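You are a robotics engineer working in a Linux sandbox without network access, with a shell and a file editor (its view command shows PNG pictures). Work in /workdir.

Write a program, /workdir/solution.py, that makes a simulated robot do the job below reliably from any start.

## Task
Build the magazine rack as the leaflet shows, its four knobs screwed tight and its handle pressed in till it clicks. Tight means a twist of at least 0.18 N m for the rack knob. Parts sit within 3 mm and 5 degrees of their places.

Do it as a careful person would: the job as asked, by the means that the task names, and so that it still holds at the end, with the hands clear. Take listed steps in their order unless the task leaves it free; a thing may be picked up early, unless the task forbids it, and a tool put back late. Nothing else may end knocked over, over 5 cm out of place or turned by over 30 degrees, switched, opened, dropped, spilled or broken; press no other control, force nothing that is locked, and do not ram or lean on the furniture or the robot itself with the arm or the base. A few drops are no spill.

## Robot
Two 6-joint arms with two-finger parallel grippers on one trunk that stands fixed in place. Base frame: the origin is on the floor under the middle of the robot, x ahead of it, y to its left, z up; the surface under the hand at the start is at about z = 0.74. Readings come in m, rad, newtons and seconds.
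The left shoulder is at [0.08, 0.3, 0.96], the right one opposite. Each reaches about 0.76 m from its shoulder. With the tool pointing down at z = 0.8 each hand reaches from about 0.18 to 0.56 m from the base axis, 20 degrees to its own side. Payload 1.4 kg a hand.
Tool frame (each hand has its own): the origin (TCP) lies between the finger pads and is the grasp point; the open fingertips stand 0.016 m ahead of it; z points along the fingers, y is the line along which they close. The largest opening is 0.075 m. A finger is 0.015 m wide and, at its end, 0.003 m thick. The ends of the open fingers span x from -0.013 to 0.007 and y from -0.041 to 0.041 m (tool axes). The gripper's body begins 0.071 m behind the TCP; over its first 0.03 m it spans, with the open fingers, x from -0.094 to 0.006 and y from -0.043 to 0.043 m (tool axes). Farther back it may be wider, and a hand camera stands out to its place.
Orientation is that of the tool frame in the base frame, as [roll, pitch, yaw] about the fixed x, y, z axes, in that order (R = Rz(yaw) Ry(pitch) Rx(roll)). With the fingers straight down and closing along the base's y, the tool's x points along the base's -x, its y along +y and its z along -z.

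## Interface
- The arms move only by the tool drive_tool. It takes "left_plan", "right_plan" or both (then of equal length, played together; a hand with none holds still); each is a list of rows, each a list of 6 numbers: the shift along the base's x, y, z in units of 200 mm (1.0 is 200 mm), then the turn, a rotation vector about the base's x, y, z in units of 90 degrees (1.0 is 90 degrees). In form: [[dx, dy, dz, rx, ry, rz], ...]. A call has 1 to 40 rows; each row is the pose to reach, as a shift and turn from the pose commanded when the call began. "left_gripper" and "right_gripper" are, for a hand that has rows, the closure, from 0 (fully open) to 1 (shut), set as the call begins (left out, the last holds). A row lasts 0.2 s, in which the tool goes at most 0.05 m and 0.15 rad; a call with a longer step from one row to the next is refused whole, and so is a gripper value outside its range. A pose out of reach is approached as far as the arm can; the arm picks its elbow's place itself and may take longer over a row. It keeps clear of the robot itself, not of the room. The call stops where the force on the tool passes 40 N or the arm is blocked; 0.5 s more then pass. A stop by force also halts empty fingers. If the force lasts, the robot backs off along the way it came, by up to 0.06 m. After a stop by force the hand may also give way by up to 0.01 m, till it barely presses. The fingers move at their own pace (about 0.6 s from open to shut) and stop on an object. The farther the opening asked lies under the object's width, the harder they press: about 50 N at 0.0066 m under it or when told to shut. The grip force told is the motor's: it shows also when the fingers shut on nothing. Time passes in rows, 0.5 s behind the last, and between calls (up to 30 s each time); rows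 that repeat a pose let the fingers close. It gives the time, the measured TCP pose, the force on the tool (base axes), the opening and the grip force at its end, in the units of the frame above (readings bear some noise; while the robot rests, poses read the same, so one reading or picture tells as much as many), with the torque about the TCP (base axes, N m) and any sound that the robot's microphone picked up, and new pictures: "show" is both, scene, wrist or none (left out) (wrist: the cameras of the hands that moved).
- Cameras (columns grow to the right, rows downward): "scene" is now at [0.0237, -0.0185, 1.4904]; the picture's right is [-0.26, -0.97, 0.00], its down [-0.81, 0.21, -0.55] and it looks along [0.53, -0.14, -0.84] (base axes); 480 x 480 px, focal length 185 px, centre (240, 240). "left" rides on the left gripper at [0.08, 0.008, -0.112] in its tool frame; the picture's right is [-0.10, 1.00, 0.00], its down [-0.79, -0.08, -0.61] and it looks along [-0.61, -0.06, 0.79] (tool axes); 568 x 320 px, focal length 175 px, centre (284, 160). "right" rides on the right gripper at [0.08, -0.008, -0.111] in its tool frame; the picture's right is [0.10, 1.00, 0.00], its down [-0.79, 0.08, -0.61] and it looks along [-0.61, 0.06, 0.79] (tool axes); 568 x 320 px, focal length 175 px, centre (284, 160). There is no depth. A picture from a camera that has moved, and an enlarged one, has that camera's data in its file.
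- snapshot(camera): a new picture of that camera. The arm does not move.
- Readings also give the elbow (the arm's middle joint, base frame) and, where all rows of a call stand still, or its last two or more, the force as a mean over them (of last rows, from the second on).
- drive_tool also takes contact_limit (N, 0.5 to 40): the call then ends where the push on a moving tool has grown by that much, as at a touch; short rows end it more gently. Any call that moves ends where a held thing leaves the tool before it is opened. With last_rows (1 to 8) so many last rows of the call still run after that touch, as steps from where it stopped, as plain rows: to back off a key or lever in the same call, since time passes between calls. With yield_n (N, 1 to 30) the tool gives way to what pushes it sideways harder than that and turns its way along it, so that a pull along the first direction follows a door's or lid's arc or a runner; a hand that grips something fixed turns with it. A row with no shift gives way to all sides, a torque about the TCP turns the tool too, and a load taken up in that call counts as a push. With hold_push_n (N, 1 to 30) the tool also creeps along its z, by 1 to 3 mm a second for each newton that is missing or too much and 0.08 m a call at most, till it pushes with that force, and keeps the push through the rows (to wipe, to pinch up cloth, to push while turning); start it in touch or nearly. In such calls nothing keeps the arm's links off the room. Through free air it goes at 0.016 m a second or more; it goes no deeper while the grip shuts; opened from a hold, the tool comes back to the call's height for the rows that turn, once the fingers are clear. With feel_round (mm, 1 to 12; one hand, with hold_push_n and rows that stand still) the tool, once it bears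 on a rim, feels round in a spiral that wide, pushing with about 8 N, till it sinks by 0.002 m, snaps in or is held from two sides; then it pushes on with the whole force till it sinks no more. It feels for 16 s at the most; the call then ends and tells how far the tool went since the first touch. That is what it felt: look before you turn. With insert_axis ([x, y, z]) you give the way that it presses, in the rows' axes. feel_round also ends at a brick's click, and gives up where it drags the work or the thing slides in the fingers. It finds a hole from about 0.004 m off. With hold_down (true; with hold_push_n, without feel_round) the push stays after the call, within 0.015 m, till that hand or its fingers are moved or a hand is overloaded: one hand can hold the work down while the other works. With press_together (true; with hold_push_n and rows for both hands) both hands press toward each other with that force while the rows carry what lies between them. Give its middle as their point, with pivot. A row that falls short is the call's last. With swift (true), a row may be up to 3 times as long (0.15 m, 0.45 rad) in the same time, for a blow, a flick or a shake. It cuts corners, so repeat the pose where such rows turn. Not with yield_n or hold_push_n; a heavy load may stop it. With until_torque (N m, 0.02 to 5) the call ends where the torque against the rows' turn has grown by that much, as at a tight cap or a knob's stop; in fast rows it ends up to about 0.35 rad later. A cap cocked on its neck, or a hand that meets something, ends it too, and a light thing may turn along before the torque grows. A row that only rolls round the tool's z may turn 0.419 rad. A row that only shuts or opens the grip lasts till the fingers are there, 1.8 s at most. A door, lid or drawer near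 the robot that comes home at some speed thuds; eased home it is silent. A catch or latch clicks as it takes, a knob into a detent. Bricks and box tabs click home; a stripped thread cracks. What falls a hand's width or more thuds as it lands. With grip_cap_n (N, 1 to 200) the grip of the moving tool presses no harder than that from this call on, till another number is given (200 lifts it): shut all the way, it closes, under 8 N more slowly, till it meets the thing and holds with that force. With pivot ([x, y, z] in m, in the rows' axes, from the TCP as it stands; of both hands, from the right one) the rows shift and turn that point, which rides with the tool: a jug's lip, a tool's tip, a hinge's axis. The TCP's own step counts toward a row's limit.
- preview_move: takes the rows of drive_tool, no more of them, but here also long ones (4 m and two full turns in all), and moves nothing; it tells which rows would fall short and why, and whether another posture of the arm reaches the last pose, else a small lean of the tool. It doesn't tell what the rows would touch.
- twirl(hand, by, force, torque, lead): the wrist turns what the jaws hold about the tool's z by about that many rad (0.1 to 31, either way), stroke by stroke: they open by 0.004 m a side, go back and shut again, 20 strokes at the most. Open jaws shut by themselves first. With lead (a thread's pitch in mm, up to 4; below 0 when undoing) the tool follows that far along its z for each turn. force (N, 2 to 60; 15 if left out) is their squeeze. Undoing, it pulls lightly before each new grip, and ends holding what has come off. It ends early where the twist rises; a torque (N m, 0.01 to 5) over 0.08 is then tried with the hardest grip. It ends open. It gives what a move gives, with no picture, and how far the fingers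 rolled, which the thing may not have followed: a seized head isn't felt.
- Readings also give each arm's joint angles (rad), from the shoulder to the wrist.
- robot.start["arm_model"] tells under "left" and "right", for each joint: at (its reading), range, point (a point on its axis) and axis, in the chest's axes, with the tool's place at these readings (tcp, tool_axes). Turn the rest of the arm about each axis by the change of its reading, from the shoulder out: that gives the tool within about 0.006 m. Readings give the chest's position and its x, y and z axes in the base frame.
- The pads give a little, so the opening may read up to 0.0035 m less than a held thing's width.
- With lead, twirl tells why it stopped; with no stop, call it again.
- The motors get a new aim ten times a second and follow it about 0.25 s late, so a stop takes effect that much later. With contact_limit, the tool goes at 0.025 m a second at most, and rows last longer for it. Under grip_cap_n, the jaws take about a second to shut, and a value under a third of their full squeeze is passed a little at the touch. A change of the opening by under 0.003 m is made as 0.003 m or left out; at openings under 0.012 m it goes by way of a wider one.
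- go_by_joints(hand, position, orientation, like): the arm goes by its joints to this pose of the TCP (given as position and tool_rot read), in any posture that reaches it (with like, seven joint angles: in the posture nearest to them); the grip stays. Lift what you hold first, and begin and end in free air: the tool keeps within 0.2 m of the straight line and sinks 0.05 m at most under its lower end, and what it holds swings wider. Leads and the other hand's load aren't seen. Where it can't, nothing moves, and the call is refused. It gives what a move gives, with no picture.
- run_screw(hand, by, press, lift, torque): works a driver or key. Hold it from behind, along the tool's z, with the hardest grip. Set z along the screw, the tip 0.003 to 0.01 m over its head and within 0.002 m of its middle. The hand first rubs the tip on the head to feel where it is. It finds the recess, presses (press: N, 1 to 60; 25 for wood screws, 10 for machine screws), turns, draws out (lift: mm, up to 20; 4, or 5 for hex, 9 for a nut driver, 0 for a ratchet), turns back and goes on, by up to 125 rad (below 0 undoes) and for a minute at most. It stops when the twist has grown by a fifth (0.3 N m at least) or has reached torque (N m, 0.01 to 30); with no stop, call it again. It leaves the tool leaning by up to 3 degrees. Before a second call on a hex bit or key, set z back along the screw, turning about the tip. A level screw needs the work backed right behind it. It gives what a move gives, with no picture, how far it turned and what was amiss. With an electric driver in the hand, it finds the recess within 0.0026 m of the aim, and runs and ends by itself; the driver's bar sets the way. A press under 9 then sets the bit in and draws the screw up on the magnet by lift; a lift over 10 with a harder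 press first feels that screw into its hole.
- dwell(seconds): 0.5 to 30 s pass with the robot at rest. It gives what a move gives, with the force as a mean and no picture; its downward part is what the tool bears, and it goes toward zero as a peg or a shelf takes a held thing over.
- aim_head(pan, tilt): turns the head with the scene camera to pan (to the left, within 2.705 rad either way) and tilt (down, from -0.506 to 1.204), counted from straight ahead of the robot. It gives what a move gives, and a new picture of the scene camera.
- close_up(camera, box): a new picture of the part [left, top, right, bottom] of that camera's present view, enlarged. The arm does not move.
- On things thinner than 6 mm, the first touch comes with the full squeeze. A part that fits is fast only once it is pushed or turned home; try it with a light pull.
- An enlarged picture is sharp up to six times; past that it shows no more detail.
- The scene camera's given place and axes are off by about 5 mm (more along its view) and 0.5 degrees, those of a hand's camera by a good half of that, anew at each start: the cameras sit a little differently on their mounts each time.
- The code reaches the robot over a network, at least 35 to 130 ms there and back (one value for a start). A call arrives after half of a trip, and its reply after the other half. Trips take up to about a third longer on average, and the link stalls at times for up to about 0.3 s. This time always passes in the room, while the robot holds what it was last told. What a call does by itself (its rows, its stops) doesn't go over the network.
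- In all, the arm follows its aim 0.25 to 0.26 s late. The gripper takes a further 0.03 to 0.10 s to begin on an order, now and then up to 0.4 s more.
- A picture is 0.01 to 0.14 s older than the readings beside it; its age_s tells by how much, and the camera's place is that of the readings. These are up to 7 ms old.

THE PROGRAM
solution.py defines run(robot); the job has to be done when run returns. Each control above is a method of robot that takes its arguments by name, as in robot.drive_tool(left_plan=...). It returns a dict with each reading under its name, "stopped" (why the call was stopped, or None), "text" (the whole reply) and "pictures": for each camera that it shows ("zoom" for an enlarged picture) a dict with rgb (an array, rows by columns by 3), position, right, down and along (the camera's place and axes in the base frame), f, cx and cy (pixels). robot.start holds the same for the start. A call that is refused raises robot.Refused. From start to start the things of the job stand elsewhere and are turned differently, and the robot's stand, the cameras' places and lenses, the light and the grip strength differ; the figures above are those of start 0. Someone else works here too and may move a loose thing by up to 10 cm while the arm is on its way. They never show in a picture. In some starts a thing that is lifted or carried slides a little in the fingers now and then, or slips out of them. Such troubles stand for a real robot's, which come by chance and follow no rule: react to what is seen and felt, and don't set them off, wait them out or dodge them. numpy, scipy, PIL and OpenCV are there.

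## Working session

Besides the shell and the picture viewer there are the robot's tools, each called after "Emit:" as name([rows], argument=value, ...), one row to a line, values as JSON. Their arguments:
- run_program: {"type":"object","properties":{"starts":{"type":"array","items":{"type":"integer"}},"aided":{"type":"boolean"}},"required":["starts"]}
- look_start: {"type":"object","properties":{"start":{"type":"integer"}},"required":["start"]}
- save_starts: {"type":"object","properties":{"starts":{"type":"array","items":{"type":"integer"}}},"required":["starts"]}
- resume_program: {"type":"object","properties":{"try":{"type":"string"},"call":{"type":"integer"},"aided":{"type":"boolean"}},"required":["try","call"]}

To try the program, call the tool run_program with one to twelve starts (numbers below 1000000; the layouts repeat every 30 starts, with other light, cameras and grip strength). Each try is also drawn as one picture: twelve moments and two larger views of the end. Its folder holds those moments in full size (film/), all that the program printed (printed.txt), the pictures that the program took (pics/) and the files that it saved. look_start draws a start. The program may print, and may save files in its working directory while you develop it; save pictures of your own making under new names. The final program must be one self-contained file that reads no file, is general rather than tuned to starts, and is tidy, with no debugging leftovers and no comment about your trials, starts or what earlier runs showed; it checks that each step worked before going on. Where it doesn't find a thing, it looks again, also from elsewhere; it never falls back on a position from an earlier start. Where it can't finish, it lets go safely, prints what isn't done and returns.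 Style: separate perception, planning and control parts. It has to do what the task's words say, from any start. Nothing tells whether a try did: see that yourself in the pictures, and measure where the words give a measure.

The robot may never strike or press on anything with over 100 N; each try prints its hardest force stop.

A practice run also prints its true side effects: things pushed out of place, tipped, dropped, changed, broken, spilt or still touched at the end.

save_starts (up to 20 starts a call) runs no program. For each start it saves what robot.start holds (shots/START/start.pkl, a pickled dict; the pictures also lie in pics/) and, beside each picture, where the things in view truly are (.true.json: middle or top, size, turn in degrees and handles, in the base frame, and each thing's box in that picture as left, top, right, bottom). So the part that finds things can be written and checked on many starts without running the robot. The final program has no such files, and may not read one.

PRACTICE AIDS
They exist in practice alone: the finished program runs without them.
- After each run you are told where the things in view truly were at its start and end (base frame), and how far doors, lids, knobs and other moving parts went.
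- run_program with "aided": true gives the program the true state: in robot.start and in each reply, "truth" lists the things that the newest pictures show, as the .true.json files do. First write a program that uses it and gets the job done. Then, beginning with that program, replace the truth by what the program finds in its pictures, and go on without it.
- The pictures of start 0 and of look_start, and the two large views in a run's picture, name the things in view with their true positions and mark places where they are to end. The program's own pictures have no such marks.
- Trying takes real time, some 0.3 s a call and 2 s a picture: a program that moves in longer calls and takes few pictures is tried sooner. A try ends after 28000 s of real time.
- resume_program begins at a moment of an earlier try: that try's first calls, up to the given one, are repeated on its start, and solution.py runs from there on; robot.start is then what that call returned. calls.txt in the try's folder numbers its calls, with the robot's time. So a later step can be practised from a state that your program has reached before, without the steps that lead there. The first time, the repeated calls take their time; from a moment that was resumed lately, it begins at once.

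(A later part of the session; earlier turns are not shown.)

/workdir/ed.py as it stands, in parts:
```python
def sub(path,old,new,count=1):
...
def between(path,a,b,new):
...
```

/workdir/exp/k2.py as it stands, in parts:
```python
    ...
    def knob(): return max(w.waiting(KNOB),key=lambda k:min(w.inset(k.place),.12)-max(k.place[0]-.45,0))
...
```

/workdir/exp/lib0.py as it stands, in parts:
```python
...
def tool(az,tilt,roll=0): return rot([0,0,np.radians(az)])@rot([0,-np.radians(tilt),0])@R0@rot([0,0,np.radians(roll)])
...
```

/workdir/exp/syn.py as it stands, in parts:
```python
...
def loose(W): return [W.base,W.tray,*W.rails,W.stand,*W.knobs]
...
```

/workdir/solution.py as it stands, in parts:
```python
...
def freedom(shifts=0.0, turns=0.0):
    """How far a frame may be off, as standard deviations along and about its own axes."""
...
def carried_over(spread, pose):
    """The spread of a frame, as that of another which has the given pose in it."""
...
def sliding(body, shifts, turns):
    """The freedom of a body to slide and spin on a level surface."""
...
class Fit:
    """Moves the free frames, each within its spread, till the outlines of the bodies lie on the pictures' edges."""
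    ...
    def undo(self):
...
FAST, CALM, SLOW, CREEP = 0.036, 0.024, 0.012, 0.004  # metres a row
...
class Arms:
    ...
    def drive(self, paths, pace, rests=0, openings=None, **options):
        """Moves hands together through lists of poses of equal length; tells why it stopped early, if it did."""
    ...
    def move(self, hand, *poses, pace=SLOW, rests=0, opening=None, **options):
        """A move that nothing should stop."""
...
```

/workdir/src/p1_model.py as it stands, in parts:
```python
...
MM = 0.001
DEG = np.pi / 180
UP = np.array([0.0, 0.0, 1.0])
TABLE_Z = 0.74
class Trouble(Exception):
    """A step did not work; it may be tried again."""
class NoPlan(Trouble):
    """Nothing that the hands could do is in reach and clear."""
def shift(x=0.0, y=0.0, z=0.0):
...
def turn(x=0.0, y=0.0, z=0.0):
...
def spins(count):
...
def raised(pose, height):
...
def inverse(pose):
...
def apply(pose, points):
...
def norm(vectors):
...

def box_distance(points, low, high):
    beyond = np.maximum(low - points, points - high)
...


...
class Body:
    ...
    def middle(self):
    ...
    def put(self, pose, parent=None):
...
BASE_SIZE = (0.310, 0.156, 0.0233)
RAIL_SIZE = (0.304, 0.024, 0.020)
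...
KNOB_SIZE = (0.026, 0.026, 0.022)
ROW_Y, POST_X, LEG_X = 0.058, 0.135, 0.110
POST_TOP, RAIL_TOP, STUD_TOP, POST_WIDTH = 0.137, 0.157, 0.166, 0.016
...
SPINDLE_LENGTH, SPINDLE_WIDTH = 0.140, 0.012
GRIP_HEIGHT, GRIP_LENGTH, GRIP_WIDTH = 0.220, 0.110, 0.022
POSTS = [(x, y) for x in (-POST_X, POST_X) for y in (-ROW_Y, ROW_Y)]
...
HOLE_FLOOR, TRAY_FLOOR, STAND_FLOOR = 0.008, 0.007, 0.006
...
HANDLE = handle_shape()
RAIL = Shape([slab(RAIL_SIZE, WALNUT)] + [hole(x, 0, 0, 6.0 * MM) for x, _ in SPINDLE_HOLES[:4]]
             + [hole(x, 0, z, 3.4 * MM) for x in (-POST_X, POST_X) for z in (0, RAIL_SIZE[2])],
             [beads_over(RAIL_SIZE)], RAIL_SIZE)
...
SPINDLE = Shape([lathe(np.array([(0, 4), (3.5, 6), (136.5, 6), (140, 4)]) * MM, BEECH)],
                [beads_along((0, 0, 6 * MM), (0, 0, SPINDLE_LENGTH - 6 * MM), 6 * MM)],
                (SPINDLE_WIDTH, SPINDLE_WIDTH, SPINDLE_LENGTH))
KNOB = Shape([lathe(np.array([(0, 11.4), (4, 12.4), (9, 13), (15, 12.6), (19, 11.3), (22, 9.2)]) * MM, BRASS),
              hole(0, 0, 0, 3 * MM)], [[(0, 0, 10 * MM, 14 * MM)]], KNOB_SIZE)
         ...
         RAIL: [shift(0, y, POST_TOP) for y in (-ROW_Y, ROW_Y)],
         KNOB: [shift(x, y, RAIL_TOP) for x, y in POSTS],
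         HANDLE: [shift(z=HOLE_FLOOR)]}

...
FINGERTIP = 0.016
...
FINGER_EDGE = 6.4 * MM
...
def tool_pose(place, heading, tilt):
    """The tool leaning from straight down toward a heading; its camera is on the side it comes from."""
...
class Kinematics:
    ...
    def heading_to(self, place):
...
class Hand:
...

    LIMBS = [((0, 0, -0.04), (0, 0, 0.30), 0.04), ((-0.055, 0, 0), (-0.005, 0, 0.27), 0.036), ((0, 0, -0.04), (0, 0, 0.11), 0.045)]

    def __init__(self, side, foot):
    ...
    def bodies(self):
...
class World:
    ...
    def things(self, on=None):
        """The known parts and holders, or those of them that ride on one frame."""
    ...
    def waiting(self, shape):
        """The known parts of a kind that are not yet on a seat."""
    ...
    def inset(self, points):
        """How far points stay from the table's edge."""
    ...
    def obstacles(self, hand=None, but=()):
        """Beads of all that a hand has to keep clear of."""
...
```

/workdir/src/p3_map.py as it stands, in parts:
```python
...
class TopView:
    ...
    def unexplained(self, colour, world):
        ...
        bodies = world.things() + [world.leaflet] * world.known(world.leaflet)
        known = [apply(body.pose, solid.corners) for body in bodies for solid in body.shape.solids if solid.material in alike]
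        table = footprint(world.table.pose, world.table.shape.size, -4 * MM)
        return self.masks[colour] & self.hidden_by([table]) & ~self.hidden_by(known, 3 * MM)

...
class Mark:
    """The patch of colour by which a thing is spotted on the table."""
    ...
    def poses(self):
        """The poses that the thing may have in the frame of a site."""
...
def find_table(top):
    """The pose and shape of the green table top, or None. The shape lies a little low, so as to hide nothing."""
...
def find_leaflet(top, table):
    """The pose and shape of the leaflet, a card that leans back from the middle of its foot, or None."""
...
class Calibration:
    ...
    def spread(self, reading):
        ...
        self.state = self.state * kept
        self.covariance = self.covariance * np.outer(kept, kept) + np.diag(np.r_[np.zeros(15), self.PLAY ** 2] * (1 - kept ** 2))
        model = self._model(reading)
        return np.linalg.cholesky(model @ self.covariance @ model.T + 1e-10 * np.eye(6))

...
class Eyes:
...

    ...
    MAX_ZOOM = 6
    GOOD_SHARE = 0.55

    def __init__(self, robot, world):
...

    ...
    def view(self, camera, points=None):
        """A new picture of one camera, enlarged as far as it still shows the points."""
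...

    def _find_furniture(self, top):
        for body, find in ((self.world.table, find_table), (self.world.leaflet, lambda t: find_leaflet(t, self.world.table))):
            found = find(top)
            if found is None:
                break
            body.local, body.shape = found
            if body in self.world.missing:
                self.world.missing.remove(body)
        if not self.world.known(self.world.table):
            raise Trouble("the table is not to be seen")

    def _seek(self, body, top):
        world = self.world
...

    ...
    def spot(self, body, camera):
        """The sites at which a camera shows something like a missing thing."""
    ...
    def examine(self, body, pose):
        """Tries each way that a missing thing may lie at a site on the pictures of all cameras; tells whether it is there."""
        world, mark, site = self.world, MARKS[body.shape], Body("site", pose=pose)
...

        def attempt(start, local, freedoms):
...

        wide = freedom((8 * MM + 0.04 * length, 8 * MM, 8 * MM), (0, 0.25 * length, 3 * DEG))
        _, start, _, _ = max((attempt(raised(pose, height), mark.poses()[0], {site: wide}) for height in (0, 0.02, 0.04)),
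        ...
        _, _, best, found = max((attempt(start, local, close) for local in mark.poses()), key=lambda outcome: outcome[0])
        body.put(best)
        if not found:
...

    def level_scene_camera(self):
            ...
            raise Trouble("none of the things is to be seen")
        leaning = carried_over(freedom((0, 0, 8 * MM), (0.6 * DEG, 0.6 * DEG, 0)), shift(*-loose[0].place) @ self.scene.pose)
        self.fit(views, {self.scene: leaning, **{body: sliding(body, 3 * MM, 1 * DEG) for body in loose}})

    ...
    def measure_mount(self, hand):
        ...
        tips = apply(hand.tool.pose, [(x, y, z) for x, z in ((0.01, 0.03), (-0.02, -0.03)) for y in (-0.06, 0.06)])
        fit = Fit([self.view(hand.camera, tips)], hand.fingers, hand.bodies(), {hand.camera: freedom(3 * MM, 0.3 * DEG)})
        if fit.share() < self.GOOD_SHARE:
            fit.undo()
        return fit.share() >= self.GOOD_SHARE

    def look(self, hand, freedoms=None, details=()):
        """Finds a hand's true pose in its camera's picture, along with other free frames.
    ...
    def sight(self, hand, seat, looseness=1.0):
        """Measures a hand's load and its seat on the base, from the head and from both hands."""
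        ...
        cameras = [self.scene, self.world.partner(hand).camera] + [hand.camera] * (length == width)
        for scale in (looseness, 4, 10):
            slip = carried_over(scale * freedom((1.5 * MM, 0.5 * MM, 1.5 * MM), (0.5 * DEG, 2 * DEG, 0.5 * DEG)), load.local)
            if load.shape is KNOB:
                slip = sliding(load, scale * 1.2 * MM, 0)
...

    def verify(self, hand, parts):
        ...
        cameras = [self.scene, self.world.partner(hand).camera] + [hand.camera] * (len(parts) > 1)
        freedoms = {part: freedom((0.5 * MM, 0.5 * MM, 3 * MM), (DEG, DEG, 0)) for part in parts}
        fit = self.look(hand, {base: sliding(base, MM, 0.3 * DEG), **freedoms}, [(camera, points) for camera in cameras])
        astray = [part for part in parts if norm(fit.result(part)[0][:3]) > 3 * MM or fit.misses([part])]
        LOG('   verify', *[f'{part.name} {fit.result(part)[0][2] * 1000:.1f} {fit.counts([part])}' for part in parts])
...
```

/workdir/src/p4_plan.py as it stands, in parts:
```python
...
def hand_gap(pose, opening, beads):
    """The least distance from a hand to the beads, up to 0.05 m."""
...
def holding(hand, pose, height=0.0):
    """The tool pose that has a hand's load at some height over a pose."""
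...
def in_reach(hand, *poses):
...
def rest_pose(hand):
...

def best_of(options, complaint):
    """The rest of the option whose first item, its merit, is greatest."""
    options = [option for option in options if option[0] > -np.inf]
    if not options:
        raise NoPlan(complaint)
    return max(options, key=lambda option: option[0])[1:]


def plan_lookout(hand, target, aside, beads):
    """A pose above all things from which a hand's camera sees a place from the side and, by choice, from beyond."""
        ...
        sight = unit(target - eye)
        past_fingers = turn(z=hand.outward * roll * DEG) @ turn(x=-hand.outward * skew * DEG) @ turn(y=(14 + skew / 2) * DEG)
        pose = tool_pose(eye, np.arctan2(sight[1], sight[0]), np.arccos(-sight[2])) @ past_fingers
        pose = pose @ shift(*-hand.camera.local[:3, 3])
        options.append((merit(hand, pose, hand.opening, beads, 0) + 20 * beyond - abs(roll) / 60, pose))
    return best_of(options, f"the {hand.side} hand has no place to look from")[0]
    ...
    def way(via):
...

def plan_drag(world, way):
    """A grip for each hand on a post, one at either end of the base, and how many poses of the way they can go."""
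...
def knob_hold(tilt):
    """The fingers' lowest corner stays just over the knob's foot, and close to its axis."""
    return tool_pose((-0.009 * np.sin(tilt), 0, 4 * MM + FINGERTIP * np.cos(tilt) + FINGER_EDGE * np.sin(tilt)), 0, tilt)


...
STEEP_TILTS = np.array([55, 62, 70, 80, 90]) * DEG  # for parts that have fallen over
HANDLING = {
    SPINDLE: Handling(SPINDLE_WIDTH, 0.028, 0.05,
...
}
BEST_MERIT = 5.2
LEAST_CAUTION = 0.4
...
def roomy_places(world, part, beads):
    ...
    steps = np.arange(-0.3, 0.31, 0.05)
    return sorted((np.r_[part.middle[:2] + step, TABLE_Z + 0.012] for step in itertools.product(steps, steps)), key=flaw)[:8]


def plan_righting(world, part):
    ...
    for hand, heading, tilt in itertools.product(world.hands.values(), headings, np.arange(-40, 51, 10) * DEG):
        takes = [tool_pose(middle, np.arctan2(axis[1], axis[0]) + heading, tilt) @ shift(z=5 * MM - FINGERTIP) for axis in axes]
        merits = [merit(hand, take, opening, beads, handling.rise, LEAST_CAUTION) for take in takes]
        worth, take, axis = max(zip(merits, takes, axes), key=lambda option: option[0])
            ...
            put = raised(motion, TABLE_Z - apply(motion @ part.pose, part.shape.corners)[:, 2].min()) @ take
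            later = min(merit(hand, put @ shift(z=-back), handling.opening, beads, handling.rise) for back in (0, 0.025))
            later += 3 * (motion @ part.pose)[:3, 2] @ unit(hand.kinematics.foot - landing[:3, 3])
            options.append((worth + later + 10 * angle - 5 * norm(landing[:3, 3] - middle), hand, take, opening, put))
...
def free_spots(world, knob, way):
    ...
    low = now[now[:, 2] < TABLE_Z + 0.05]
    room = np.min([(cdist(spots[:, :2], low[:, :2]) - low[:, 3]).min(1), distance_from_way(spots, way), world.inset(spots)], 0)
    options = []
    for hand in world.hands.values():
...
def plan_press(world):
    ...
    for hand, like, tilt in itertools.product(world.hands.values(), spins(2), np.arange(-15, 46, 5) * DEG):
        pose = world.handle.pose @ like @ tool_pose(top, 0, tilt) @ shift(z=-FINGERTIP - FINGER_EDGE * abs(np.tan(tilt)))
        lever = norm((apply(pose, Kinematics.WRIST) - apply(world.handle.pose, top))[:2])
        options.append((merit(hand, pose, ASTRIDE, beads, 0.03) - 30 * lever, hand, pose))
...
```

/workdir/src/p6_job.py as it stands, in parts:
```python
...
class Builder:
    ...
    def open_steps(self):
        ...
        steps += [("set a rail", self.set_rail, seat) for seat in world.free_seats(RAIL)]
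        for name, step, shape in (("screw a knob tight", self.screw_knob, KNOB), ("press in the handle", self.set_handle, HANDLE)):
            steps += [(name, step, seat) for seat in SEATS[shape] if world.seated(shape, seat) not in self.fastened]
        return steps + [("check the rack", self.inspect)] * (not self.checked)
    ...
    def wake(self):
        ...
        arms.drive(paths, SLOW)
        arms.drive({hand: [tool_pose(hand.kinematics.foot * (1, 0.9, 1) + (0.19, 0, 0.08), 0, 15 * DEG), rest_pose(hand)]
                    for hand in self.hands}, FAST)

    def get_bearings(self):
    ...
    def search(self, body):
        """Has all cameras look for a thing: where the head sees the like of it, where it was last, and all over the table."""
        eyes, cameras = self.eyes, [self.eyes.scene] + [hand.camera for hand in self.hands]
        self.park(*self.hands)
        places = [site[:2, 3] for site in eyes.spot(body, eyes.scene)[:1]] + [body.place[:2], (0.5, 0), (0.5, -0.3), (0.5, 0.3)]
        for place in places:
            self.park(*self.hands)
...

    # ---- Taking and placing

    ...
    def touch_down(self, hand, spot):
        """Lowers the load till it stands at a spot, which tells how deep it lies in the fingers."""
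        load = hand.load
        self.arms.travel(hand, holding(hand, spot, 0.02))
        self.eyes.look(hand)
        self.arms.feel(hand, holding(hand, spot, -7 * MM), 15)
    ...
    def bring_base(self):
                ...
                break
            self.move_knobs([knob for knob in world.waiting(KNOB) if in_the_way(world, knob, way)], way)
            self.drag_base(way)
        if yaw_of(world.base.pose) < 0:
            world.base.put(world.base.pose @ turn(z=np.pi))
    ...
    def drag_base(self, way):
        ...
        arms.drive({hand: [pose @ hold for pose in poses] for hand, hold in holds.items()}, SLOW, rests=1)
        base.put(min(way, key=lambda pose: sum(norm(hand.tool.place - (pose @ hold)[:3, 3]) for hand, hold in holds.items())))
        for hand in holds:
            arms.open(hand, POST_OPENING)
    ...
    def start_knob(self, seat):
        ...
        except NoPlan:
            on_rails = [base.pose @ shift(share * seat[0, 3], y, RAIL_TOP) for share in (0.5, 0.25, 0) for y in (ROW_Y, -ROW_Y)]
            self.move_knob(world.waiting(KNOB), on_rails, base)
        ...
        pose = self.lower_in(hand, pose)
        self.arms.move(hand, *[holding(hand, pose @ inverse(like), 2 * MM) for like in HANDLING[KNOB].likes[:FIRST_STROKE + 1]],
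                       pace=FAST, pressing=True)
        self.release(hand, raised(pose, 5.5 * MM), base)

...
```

```bash
cd /workdir && mkdir -p bak/06 && cp src/*.py bak/06/ && cat > exp/e.py <<'E'
from ed import *
sub('p1_model.py','''    LIMBS = [((0, 0, -0.04), (0, 0, 0.30), 0.04), ((-0.055, 0, 0), (-0.005, 0, 0.27), 0.036), ((0, 0, -0.04), (0, 0, 0.11), 0.045)]
''','''    # The upper arm, the forearm and the wrist link as rods: start, end and radius.
    LIMBS = [((0, 0, -0.04), (0, 0, 0.30), 0.04),
             ((-0.055, 0, 0), (-0.005, 0, 0.27), 0.036),
             ((0, 0, -0.04), (0, 0, 0.11), 0.045)]
''')
P='p3_map.py'
sub(P,'''for body in bodies for solid in body.shape.solids if solid.material in alike]''','''for body in bodies for solid in body.shape.solids
                 if solid.material in alike]''')
sub(P,'''        self.covariance = self.covariance * np.outer(kept, kept) + np.diag(np.r_[np.zeros(15), self.PLAY ** 2] * (1 - kept ** 2))
''','''        new_play = np.diag(np.r_[np.zeros(15), self.PLAY ** 2] * (1 - kept ** 2))
        self.covariance = self.covariance * np.outer(kept, kept) + new_play
''')
between(P,'    def _find_furniture','    def _seek','''    def _find_furniture(self, top):
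        world, table = self.world, find_table(top)
        if table is None:
            raise Trouble("the table is not to be seen")
        world.table.local, world.table.shape = table
        world.missing.remove(world.table)
        leaflet = find_leaflet(top, world.table)
        if leaflet is not None:
            world.leaflet.local, world.leaflet.shape = leaflet
            world.missing.remove(world.leaflet)

''')
sub(P,'''"""Tries each way that a missing thing may lie at a site on the pictures of all cameras; tells whether it is there."""''','''"""Tries each way that a missing thing may lie at a site, with all cameras; tells whether it is there."""''')
between(P,'        wide = freedom((8 * MM','        body.put(best)','''        wide = {site: freedom((8 * MM + 0.04 * length, 8 * MM, 8 * MM), (0, 0.25 * length, 3 * DEG))}
        start, _, _ = best([attempt(raised(pose, height), mark.poses()[0], wide) for height in (0, 0.02, 0.04)])
        close = {site: freedom(2 * MM, (0, 0.03 * length, 7 * MM / length))}
        close.update({hand.tool: freedom(1.5 * MM) for hand in hands})
        _, lying, found = best([attempt(start, local, close) for local in mark.poses()])
''')
sub(P,'body.put(best)','body.put(lying)')
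sub(P,'= best([attempt','= first_choice([attempt',2)
sub('p1_model.py','''def box_distance(''','''def first_choice(options):
    """The rest of the option whose first item, its merit, is greatest."""
    return max(options, key=lambda option: option[0])[1:]


def box_distance(''')
between('p4_plan.py','def best_of(','def plan_lookout','''def best_of(options, complaint):
    """The first choice among those options that can be carried out at all."""
    options = [option for option in options if option[0] > -np.inf]
    if not options:
        raise NoPlan(complaint)
    return first_choice(options)


''')
sub(P,'''        leaning = carried_over(freedom((0, 0, 8 * MM), (0.6 * DEG, 0.6 * DEG, 0)), shift(*-loose[0].place) @ self.scene.pose)
''','''        over_things = shift(*-loose[0].place) @ self.scene.pose
        leaning = carried_over(freedom((0, 0, 8 * MM), (0.6 * DEG, 0.6 * DEG, 0)), over_things)
''')
sub(P,'''        fit = Fit([self.view(hand.camera, tips)], hand.fingers, hand.bodies(), {hand.camera: freedom(3 * MM, 0.3 * DEG)})
        if fit.share() < self.GOOD_SHARE:
            fit.undo()
        return fit.share() >= self.GOOD_SHARE
''','''        views = [self.view(hand.camera, tips)]
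        fit = Fit(views, hand.fingers, hand.bodies(), {hand.camera: freedom(3 * MM, 0.3 * DEG)})
        if fit.share() < 0.55:
            fit.undo()
''')
sub(P,'    GOOD_SHARE = 0.55\n','')
sub(P,'''        for scale in (looseness, 4, 10):
            slip = carried_over(scale * freedom((1.5 * MM, 0.5 * MM, 1.5 * MM), (0.5 * DEG, 2 * DEG, 0.5 * DEG)), load.local)
''','''        between_pads = freedom((1.5 * MM, 0.5 * MM, 1.5 * MM), (0.5 * DEG, 2 * DEG, 0.5 * DEG))
        for scale in (looseness, 4, 10):
            slip = carried_over(scale * between_pads, load.local)
''')
sub(P,'''        freedoms = {part: freedom((0.5 * MM, 0.5 * MM, 3 * MM), (DEG, DEG, 0)) for part in parts}
        fit = self.look(hand, {base: sliding(base, MM, 0.3 * DEG), **freedoms}, [(camera, points) for camera in cameras])
''','''        freedoms = {base: sliding(base, MM, 0.3 * DEG)}
        freedoms.update({part: freedom((0.5 * MM, 0.5 * MM, 3 * MM), (DEG, DEG, 0)) for part in parts})
        fit = self.look(hand, freedoms, [(camera, points) for camera in cameras])
''')
P='p4_plan.py'
sub(P,'''        past_fingers = turn(z=hand.outward * roll * DEG) @ turn(x=-hand.outward * skew * DEG) @ turn(y=(14 + skew / 2) * DEG)
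        pose = tool_pose(eye, np.arctan2(sight[1], sight[0]), np.arccos(-sight[2])) @ past_fingers
        pose = pose @ shift(*-hand.camera.local[:3, 3])
''','''        pointing = tool_pose(eye, np.arctan2(sight[1], sight[0]), np.arccos(-sight[2]))
        past_fingers = turn(x=-hand.outward * skew * DEG) @ turn(y=(14 + skew / 2) * DEG)
        pose = pointing @ turn(z=hand.outward * roll * DEG) @ past_fingers @ shift(*-hand.camera.local[:3, 3])
''')
between(P,'def plan_drag(','# ---- Taking and placing','''def post_holds(world, hand, post, way):
    """A hand's holds on a post: for each its merit, how many poses of the way it can go, and its pose on the base."""
    base, options = world.base, [(-np.inf, 0, None)]
    place = apply(base.pose, (*post, POST_GRIP_HEIGHT))
    around, own = world.obstacles(but=world.things(base)), np.vstack([body.beads() for body in world.things(base)])
    beads = np.vstack([around, own[norm(own[:, :2] - place[:2]) > 0.012]])
    for tilt, aside in itertools.product(range(15, 60, 10), range(-75, 76, 15)):
        pose = tool_pose(place, hand.kinematics.heading_to(place) + aside * DEG, tilt * DEG)
        worth, hold = merit(hand, pose, POST_OPENING, beads, 0.02), inverse(base.pose) @ pose
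        if worth > -np.inf:
            free = (in_reach(hand, step @ hold) and hand_gap(step @ hold, POST_OPENING, around) > 8 * MM for step in way)
            options.append((worth - tilt / 40, len(list(itertools.takewhile(bool, free))), hold))
    return options


def plan_drag(world, way):
    """A hold for each hand on a post, one at either end of the base, and how many poses of the way they can go."""
    hands, plans = (world.hands["left"], world.hands["right"]), []
    options = {(hand, post): post_holds(world, hand, post, way) for hand in hands for post in POSTS}
    for left, right in itertools.product(POSTS, POSTS):
        both = [options[key] for key in zip(hands, (left, right))]
        count = min(max(far for _, far, _ in holds) for holds in both)
        first, last = (apply(pose, (*left, 0)) - apply(pose, (*right, 0)) for pose in (world.base.pose, way[-1]))
        if left[0] != right[0] and count and first[1] > -0.03 and last[1] > 0:
            chosen = [first_choice((worth, worth, hold) for worth, far, hold in holds if far >= count) for holds in both]
            worths, holds = zip(*chosen)
            plans.append((10 * count + sum(worths), dict(zip(hands, holds)), count))
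    return best_of(plans, "the posts of the base are out of reach")


''')
sub(P,'''    return tool_pose((-0.009 * np.sin(tilt), 0, 4 * MM + FINGERTIP * np.cos(tilt) + FINGER_EDGE * np.sin(tilt)), 0, tilt)
''','''    height = 4 * MM + FINGERTIP * np.cos(tilt) + FINGER_EDGE * np.sin(tilt)
    return tool_pose((-0.009 * np.sin(tilt), 0, height), 0, tilt)
''')
between(P,'HANDLING = {','BEST_MERIT','''END_FOR_END = shift(z=SPINDLE_LENGTH) @ turn(x=np.pi)
HANDLING = {
    SPINDLE: Handling(
        width=SPINDLE_WIDTH, opening=0.028, rise=0.05, likes=spins(24) + [END_FOR_END @ spin for spin in spins(24)],
        holds=[(4 * abs(tilt - 10 * DEG) + 80 * abs(height - 0.112), tool_pose(UP * height, 0, tilt))
               for tilt in (*TILTS[2:10], *STEEP_TILTS, *-STEEP_TILTS) for height in (0.112, 0.128, 0.088)],
        pegs=[(0, 0, 0)], depth=BASE_SIZE[2] - HOLE_FLOOR, play=2.2 * MM,
        pushes=(-3 * MM, -7 * MM), home=3 * MM),
    RAIL: Handling(
        width=RAIL_SIZE[1], opening=0.04, rise=0.05, likes=spins(2),
        holds=[(3 * tilt + 60 * abs(x), tool_pose((x, 0, 0.019), 0, tilt))
               for tilt in TILTS for x in np.arange(-0.09, 0.1, 0.03)],
        pegs=[(x, 0, 0) for x in (-POST_X, POST_X)], depth=STUD_TOP - POST_TOP, play=1.3 * MM,
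        pushes=(23.5 * MM, -4 * MM, -9 * MM), home=2 * MM),
    KNOB: Handling(
        width=KNOB_SIZE[0] + MM, opening=0.042, rise=0.04, likes=spins(24),
        holds=[(4 * tilt, knob_hold(tilt)) for tilt in TILTS],
        pegs=[(0, 0, 0)], depth=STUD_TOP - RAIL_TOP, play=1.3 * MM,
        pushes=(1.5 * MM,), home=7.3 * MM),
    HANDLE: Handling(
        width=GRIP_WIDTH, opening=0.045, rise=0.06, likes=spins(2),
        holds=[(3 * tilt + 60 * abs(x) + 8 * abs(roll), shift(x, 0, GRIP_HEIGHT) @ turn(x=roll) @ turn(y=np.pi - tilt))
               for tilt in TILTS for x in (0, -0.035) for roll in np.arange(-90, 91, 15) * DEG],
        pegs=[(x, 0, 0) for x in (-LEG_X, LEG_X)], depth=BASE_SIZE[2] - HOLE_FLOOR, play=2.2 * MM,
        pushes=(8 * MM, -3 * MM, -7 * MM), home=4 * MM),
}
''')
sub(P,'''    load = hand.load
    option = best_leave(hand, load.shape, inverse(load.local), seats, world.obstacles(but=[load]), stroke, LEAST_CAUTION / 2)
''','''    load, beads = hand.load, world.obstacles(but=[hand.load])
    option = best_leave(hand, load.shape, inverse(load.local), seats, beads, stroke, LEAST_CAUTION / 2)
''')
sub(P,'''    return sorted((np.r_[part.middle[:2] + step, TABLE_Z + 0.012] for step in itertools.product(steps, steps)), key=flaw)[:8]
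''','''    places = [np.r_[part.middle[:2] + step, TABLE_Z + Mark.LEVEL] for step in itertools.product(steps, steps)]
    return sorted(places, key=flaw)[:8]
''')
sub(P,'''        takes = [tool_pose(middle, np.arctan2(axis[1], axis[0]) + heading, tilt) @ shift(z=5 * MM - FINGERTIP) for axis in axes]
''','''        takes = [tool_pose(middle, np.arctan2(y, x) + heading, tilt) @ shift(z=5 * MM - FINGERTIP) for x, y, _ in axes]
''')
sub(P,'''handling.opening, beads, handling.rise) for back in (0, 0.025))''','''handling.opening, beads, handling.rise)
                        for back in (0, 0.025))''')
sub(P,'''    room = np.min([(cdist(spots[:, :2], low[:, :2]) - low[:, 3]).min(1), distance_from_way(spots, way), world.inset(spots)], 0)
''','''    beside = (cdist(spots[:, :2], low[:, :2]) - low[:, 3]).min(1)
    room = np.min([beside, distance_from_way(spots, way), world.inset(spots)], 0)
''')
sub(P,'''        pose = world.handle.pose @ like @ tool_pose(top, 0, tilt) @ shift(z=-FINGERTIP - FINGER_EDGE * abs(np.tan(tilt)))
''','''        back = FINGERTIP + FINGER_EDGE * abs(np.tan(tilt))
        pose = world.handle.pose @ like @ tool_pose(top, 0, tilt) @ shift(z=-back)
''')
P='p6_job.py'
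sub(P,'''(("screw a knob tight", self.screw_knob, KNOB), ("press in''','''(("screw a knob tight", self.screw_knob, KNOB),
                                  ("press in''')
sub(P,'''        arms.drive({hand: [tool_pose(hand.kinematics.foot * (1, 0.9, 1) + (0.19, 0, 0.08), 0, 15 * DEG), rest_pose(hand)]
                    for hand in self.hands}, FAST)
''','''        drawn_in = {hand: hand.kinematics.foot * (1, 0.9, 1) + (0.19, 0, 0.08) for hand in self.hands}
        arms.drive({hand: [tool_pose(place, 0, 15 * DEG), rest_pose(hand)] for hand, place in drawn_in.items()}, FAST)
''')
sub(P,'''"""Has all cameras look for a thing: where the head sees the like of it, where it was last, and all over the table."""''','''"""Has all cameras look for a thing: where the head sees the like of it, where it was last, and all over."""''')
sub(P,'''        places = [site[:2, 3] for site in eyes.spot(body, eyes.scene)[:1]] + [body.place[:2], (0.5, 0), (0.5, -0.3), (0.5, 0.3)]
        for place in places:''','''        likely = [site[:2, 3] for site in eyes.spot(body, eyes.scene)[:1]]
        for place in (*likely, body.place[:2], (0.5, 0), (0.5, -0.3), (0.5, 0.3)):''')
sub(P,'''        self.move_knobs([knob for knob in world.waiting(KNOB)
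                         if not handy(world, knob.pose, finished_beads(world, world.base.pose, [knob]))], [world.base.pose])
''','''        awkward = [knob for knob in world.waiting(KNOB)
                   if not handy(world, knob.pose, finished_beads(world, world.base.pose, [knob]))]
        self.move_knobs(awkward, [world.base.pose])
''')
sub(P,'''        base.put(min(way, key=lambda pose: sum(norm(hand.tool.place - (pose @ hold)[:3, 3]) for hand, hold in holds.items())))
''','''        lags = [sum(norm(hand.tool.place - (pose @ hold)[:3, 3]) for hand, hold in holds.items()) for pose in way]
        base.put(way[np.argmin(lags)])
''')
sub(P,'''RAIL_TOP) for share in (0.5, 0.25, 0) for y''','''RAIL_TOP)
                        for share in (0.5, 0.25, 0) for y''')
sub(P,'''        self.arms.move(hand, *[holding(hand, pose @ inverse(like), 2 * MM) for like in HANDLING[KNOB].likes[:FIRST_STROKE + 1]],
                       pace=FAST, pressing=True)
''','''        stroke = [holding(hand, pose @ inverse(like), 2 * MM) for like in HANDLING[KNOB].likes[:FIRST_STROKE + 1]]
        self.arms.move(hand, *stroke, pace=FAST, pressing=True)
''')
E
./py exp/e.py; ./py build.py; awk 'length>120' solution.py; ./py -m pyflakes solution.py 2>&1 | head; ./py exp/a12.py 100 102 | cut -c1-200; wc -l /tmp/s2.txt; grep '!!' /tmp/s2.txt
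```

```text
            free = (in_reach(hand, step @ hold) and hand_gap(step @ hold, POST_OPENING, around) > 8 * MM for step in way)
            chosen = [first_choice((worth, worth, hold) for worth, far, hold in holds if far >= count) for holds in both]
python3.13: No module named pyflakes
100 goal [0.372 0.   ] 90 r0 r0 l0 |drag26 |sp 25 20 10 15 15 10 10 15 |rail 20 5 |kn r5/r0x11 r0/r0x11 l5/l0x11 l0/l0x11 |h r30 press l25 -0.42 0.35 19s
102 goal [0.414 0.   ] 90 r0 r0 l0 |drag11 l0 |sp 35 25 15 15 15 10 10 15 |rail 35 10 |kn r10/r5x11 r0/r0x11 l15/l5x11 l0/l0x11 |h r35 press r30 -0.50 0.29 26s
3 /tmp/s2.txt
```

```bash
cd /workdir && wc -l src/*.py solution.py && awk 'length>120 {print FILENAME": "FNR": "length}' src/*.py && ls runs | tail -20
```

```text
   500 src/p1_model.py
   314 src/p2_fit.py
   406 src/p3_map.py
   497 src/p4_plan.py
   147 src/p5_control.py
   462 src/p6_job.py
  2317 solution.py
  4643 total
src/p4_plan.py: 224: 121
src/p4_plan.py: 238: 121
src/p6_job.py: 246: 143
src/p6_job.py: 391: 158
025_start105
025_start107
025_start109
025_start41
025_start44
025_start90
025_start91
025_start92
025_start93
025_start94
025_start95
025_start97
026_start105
026_start124
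026_start126
026_start128
026_start135
026_start44
026_start90
026_start94
```

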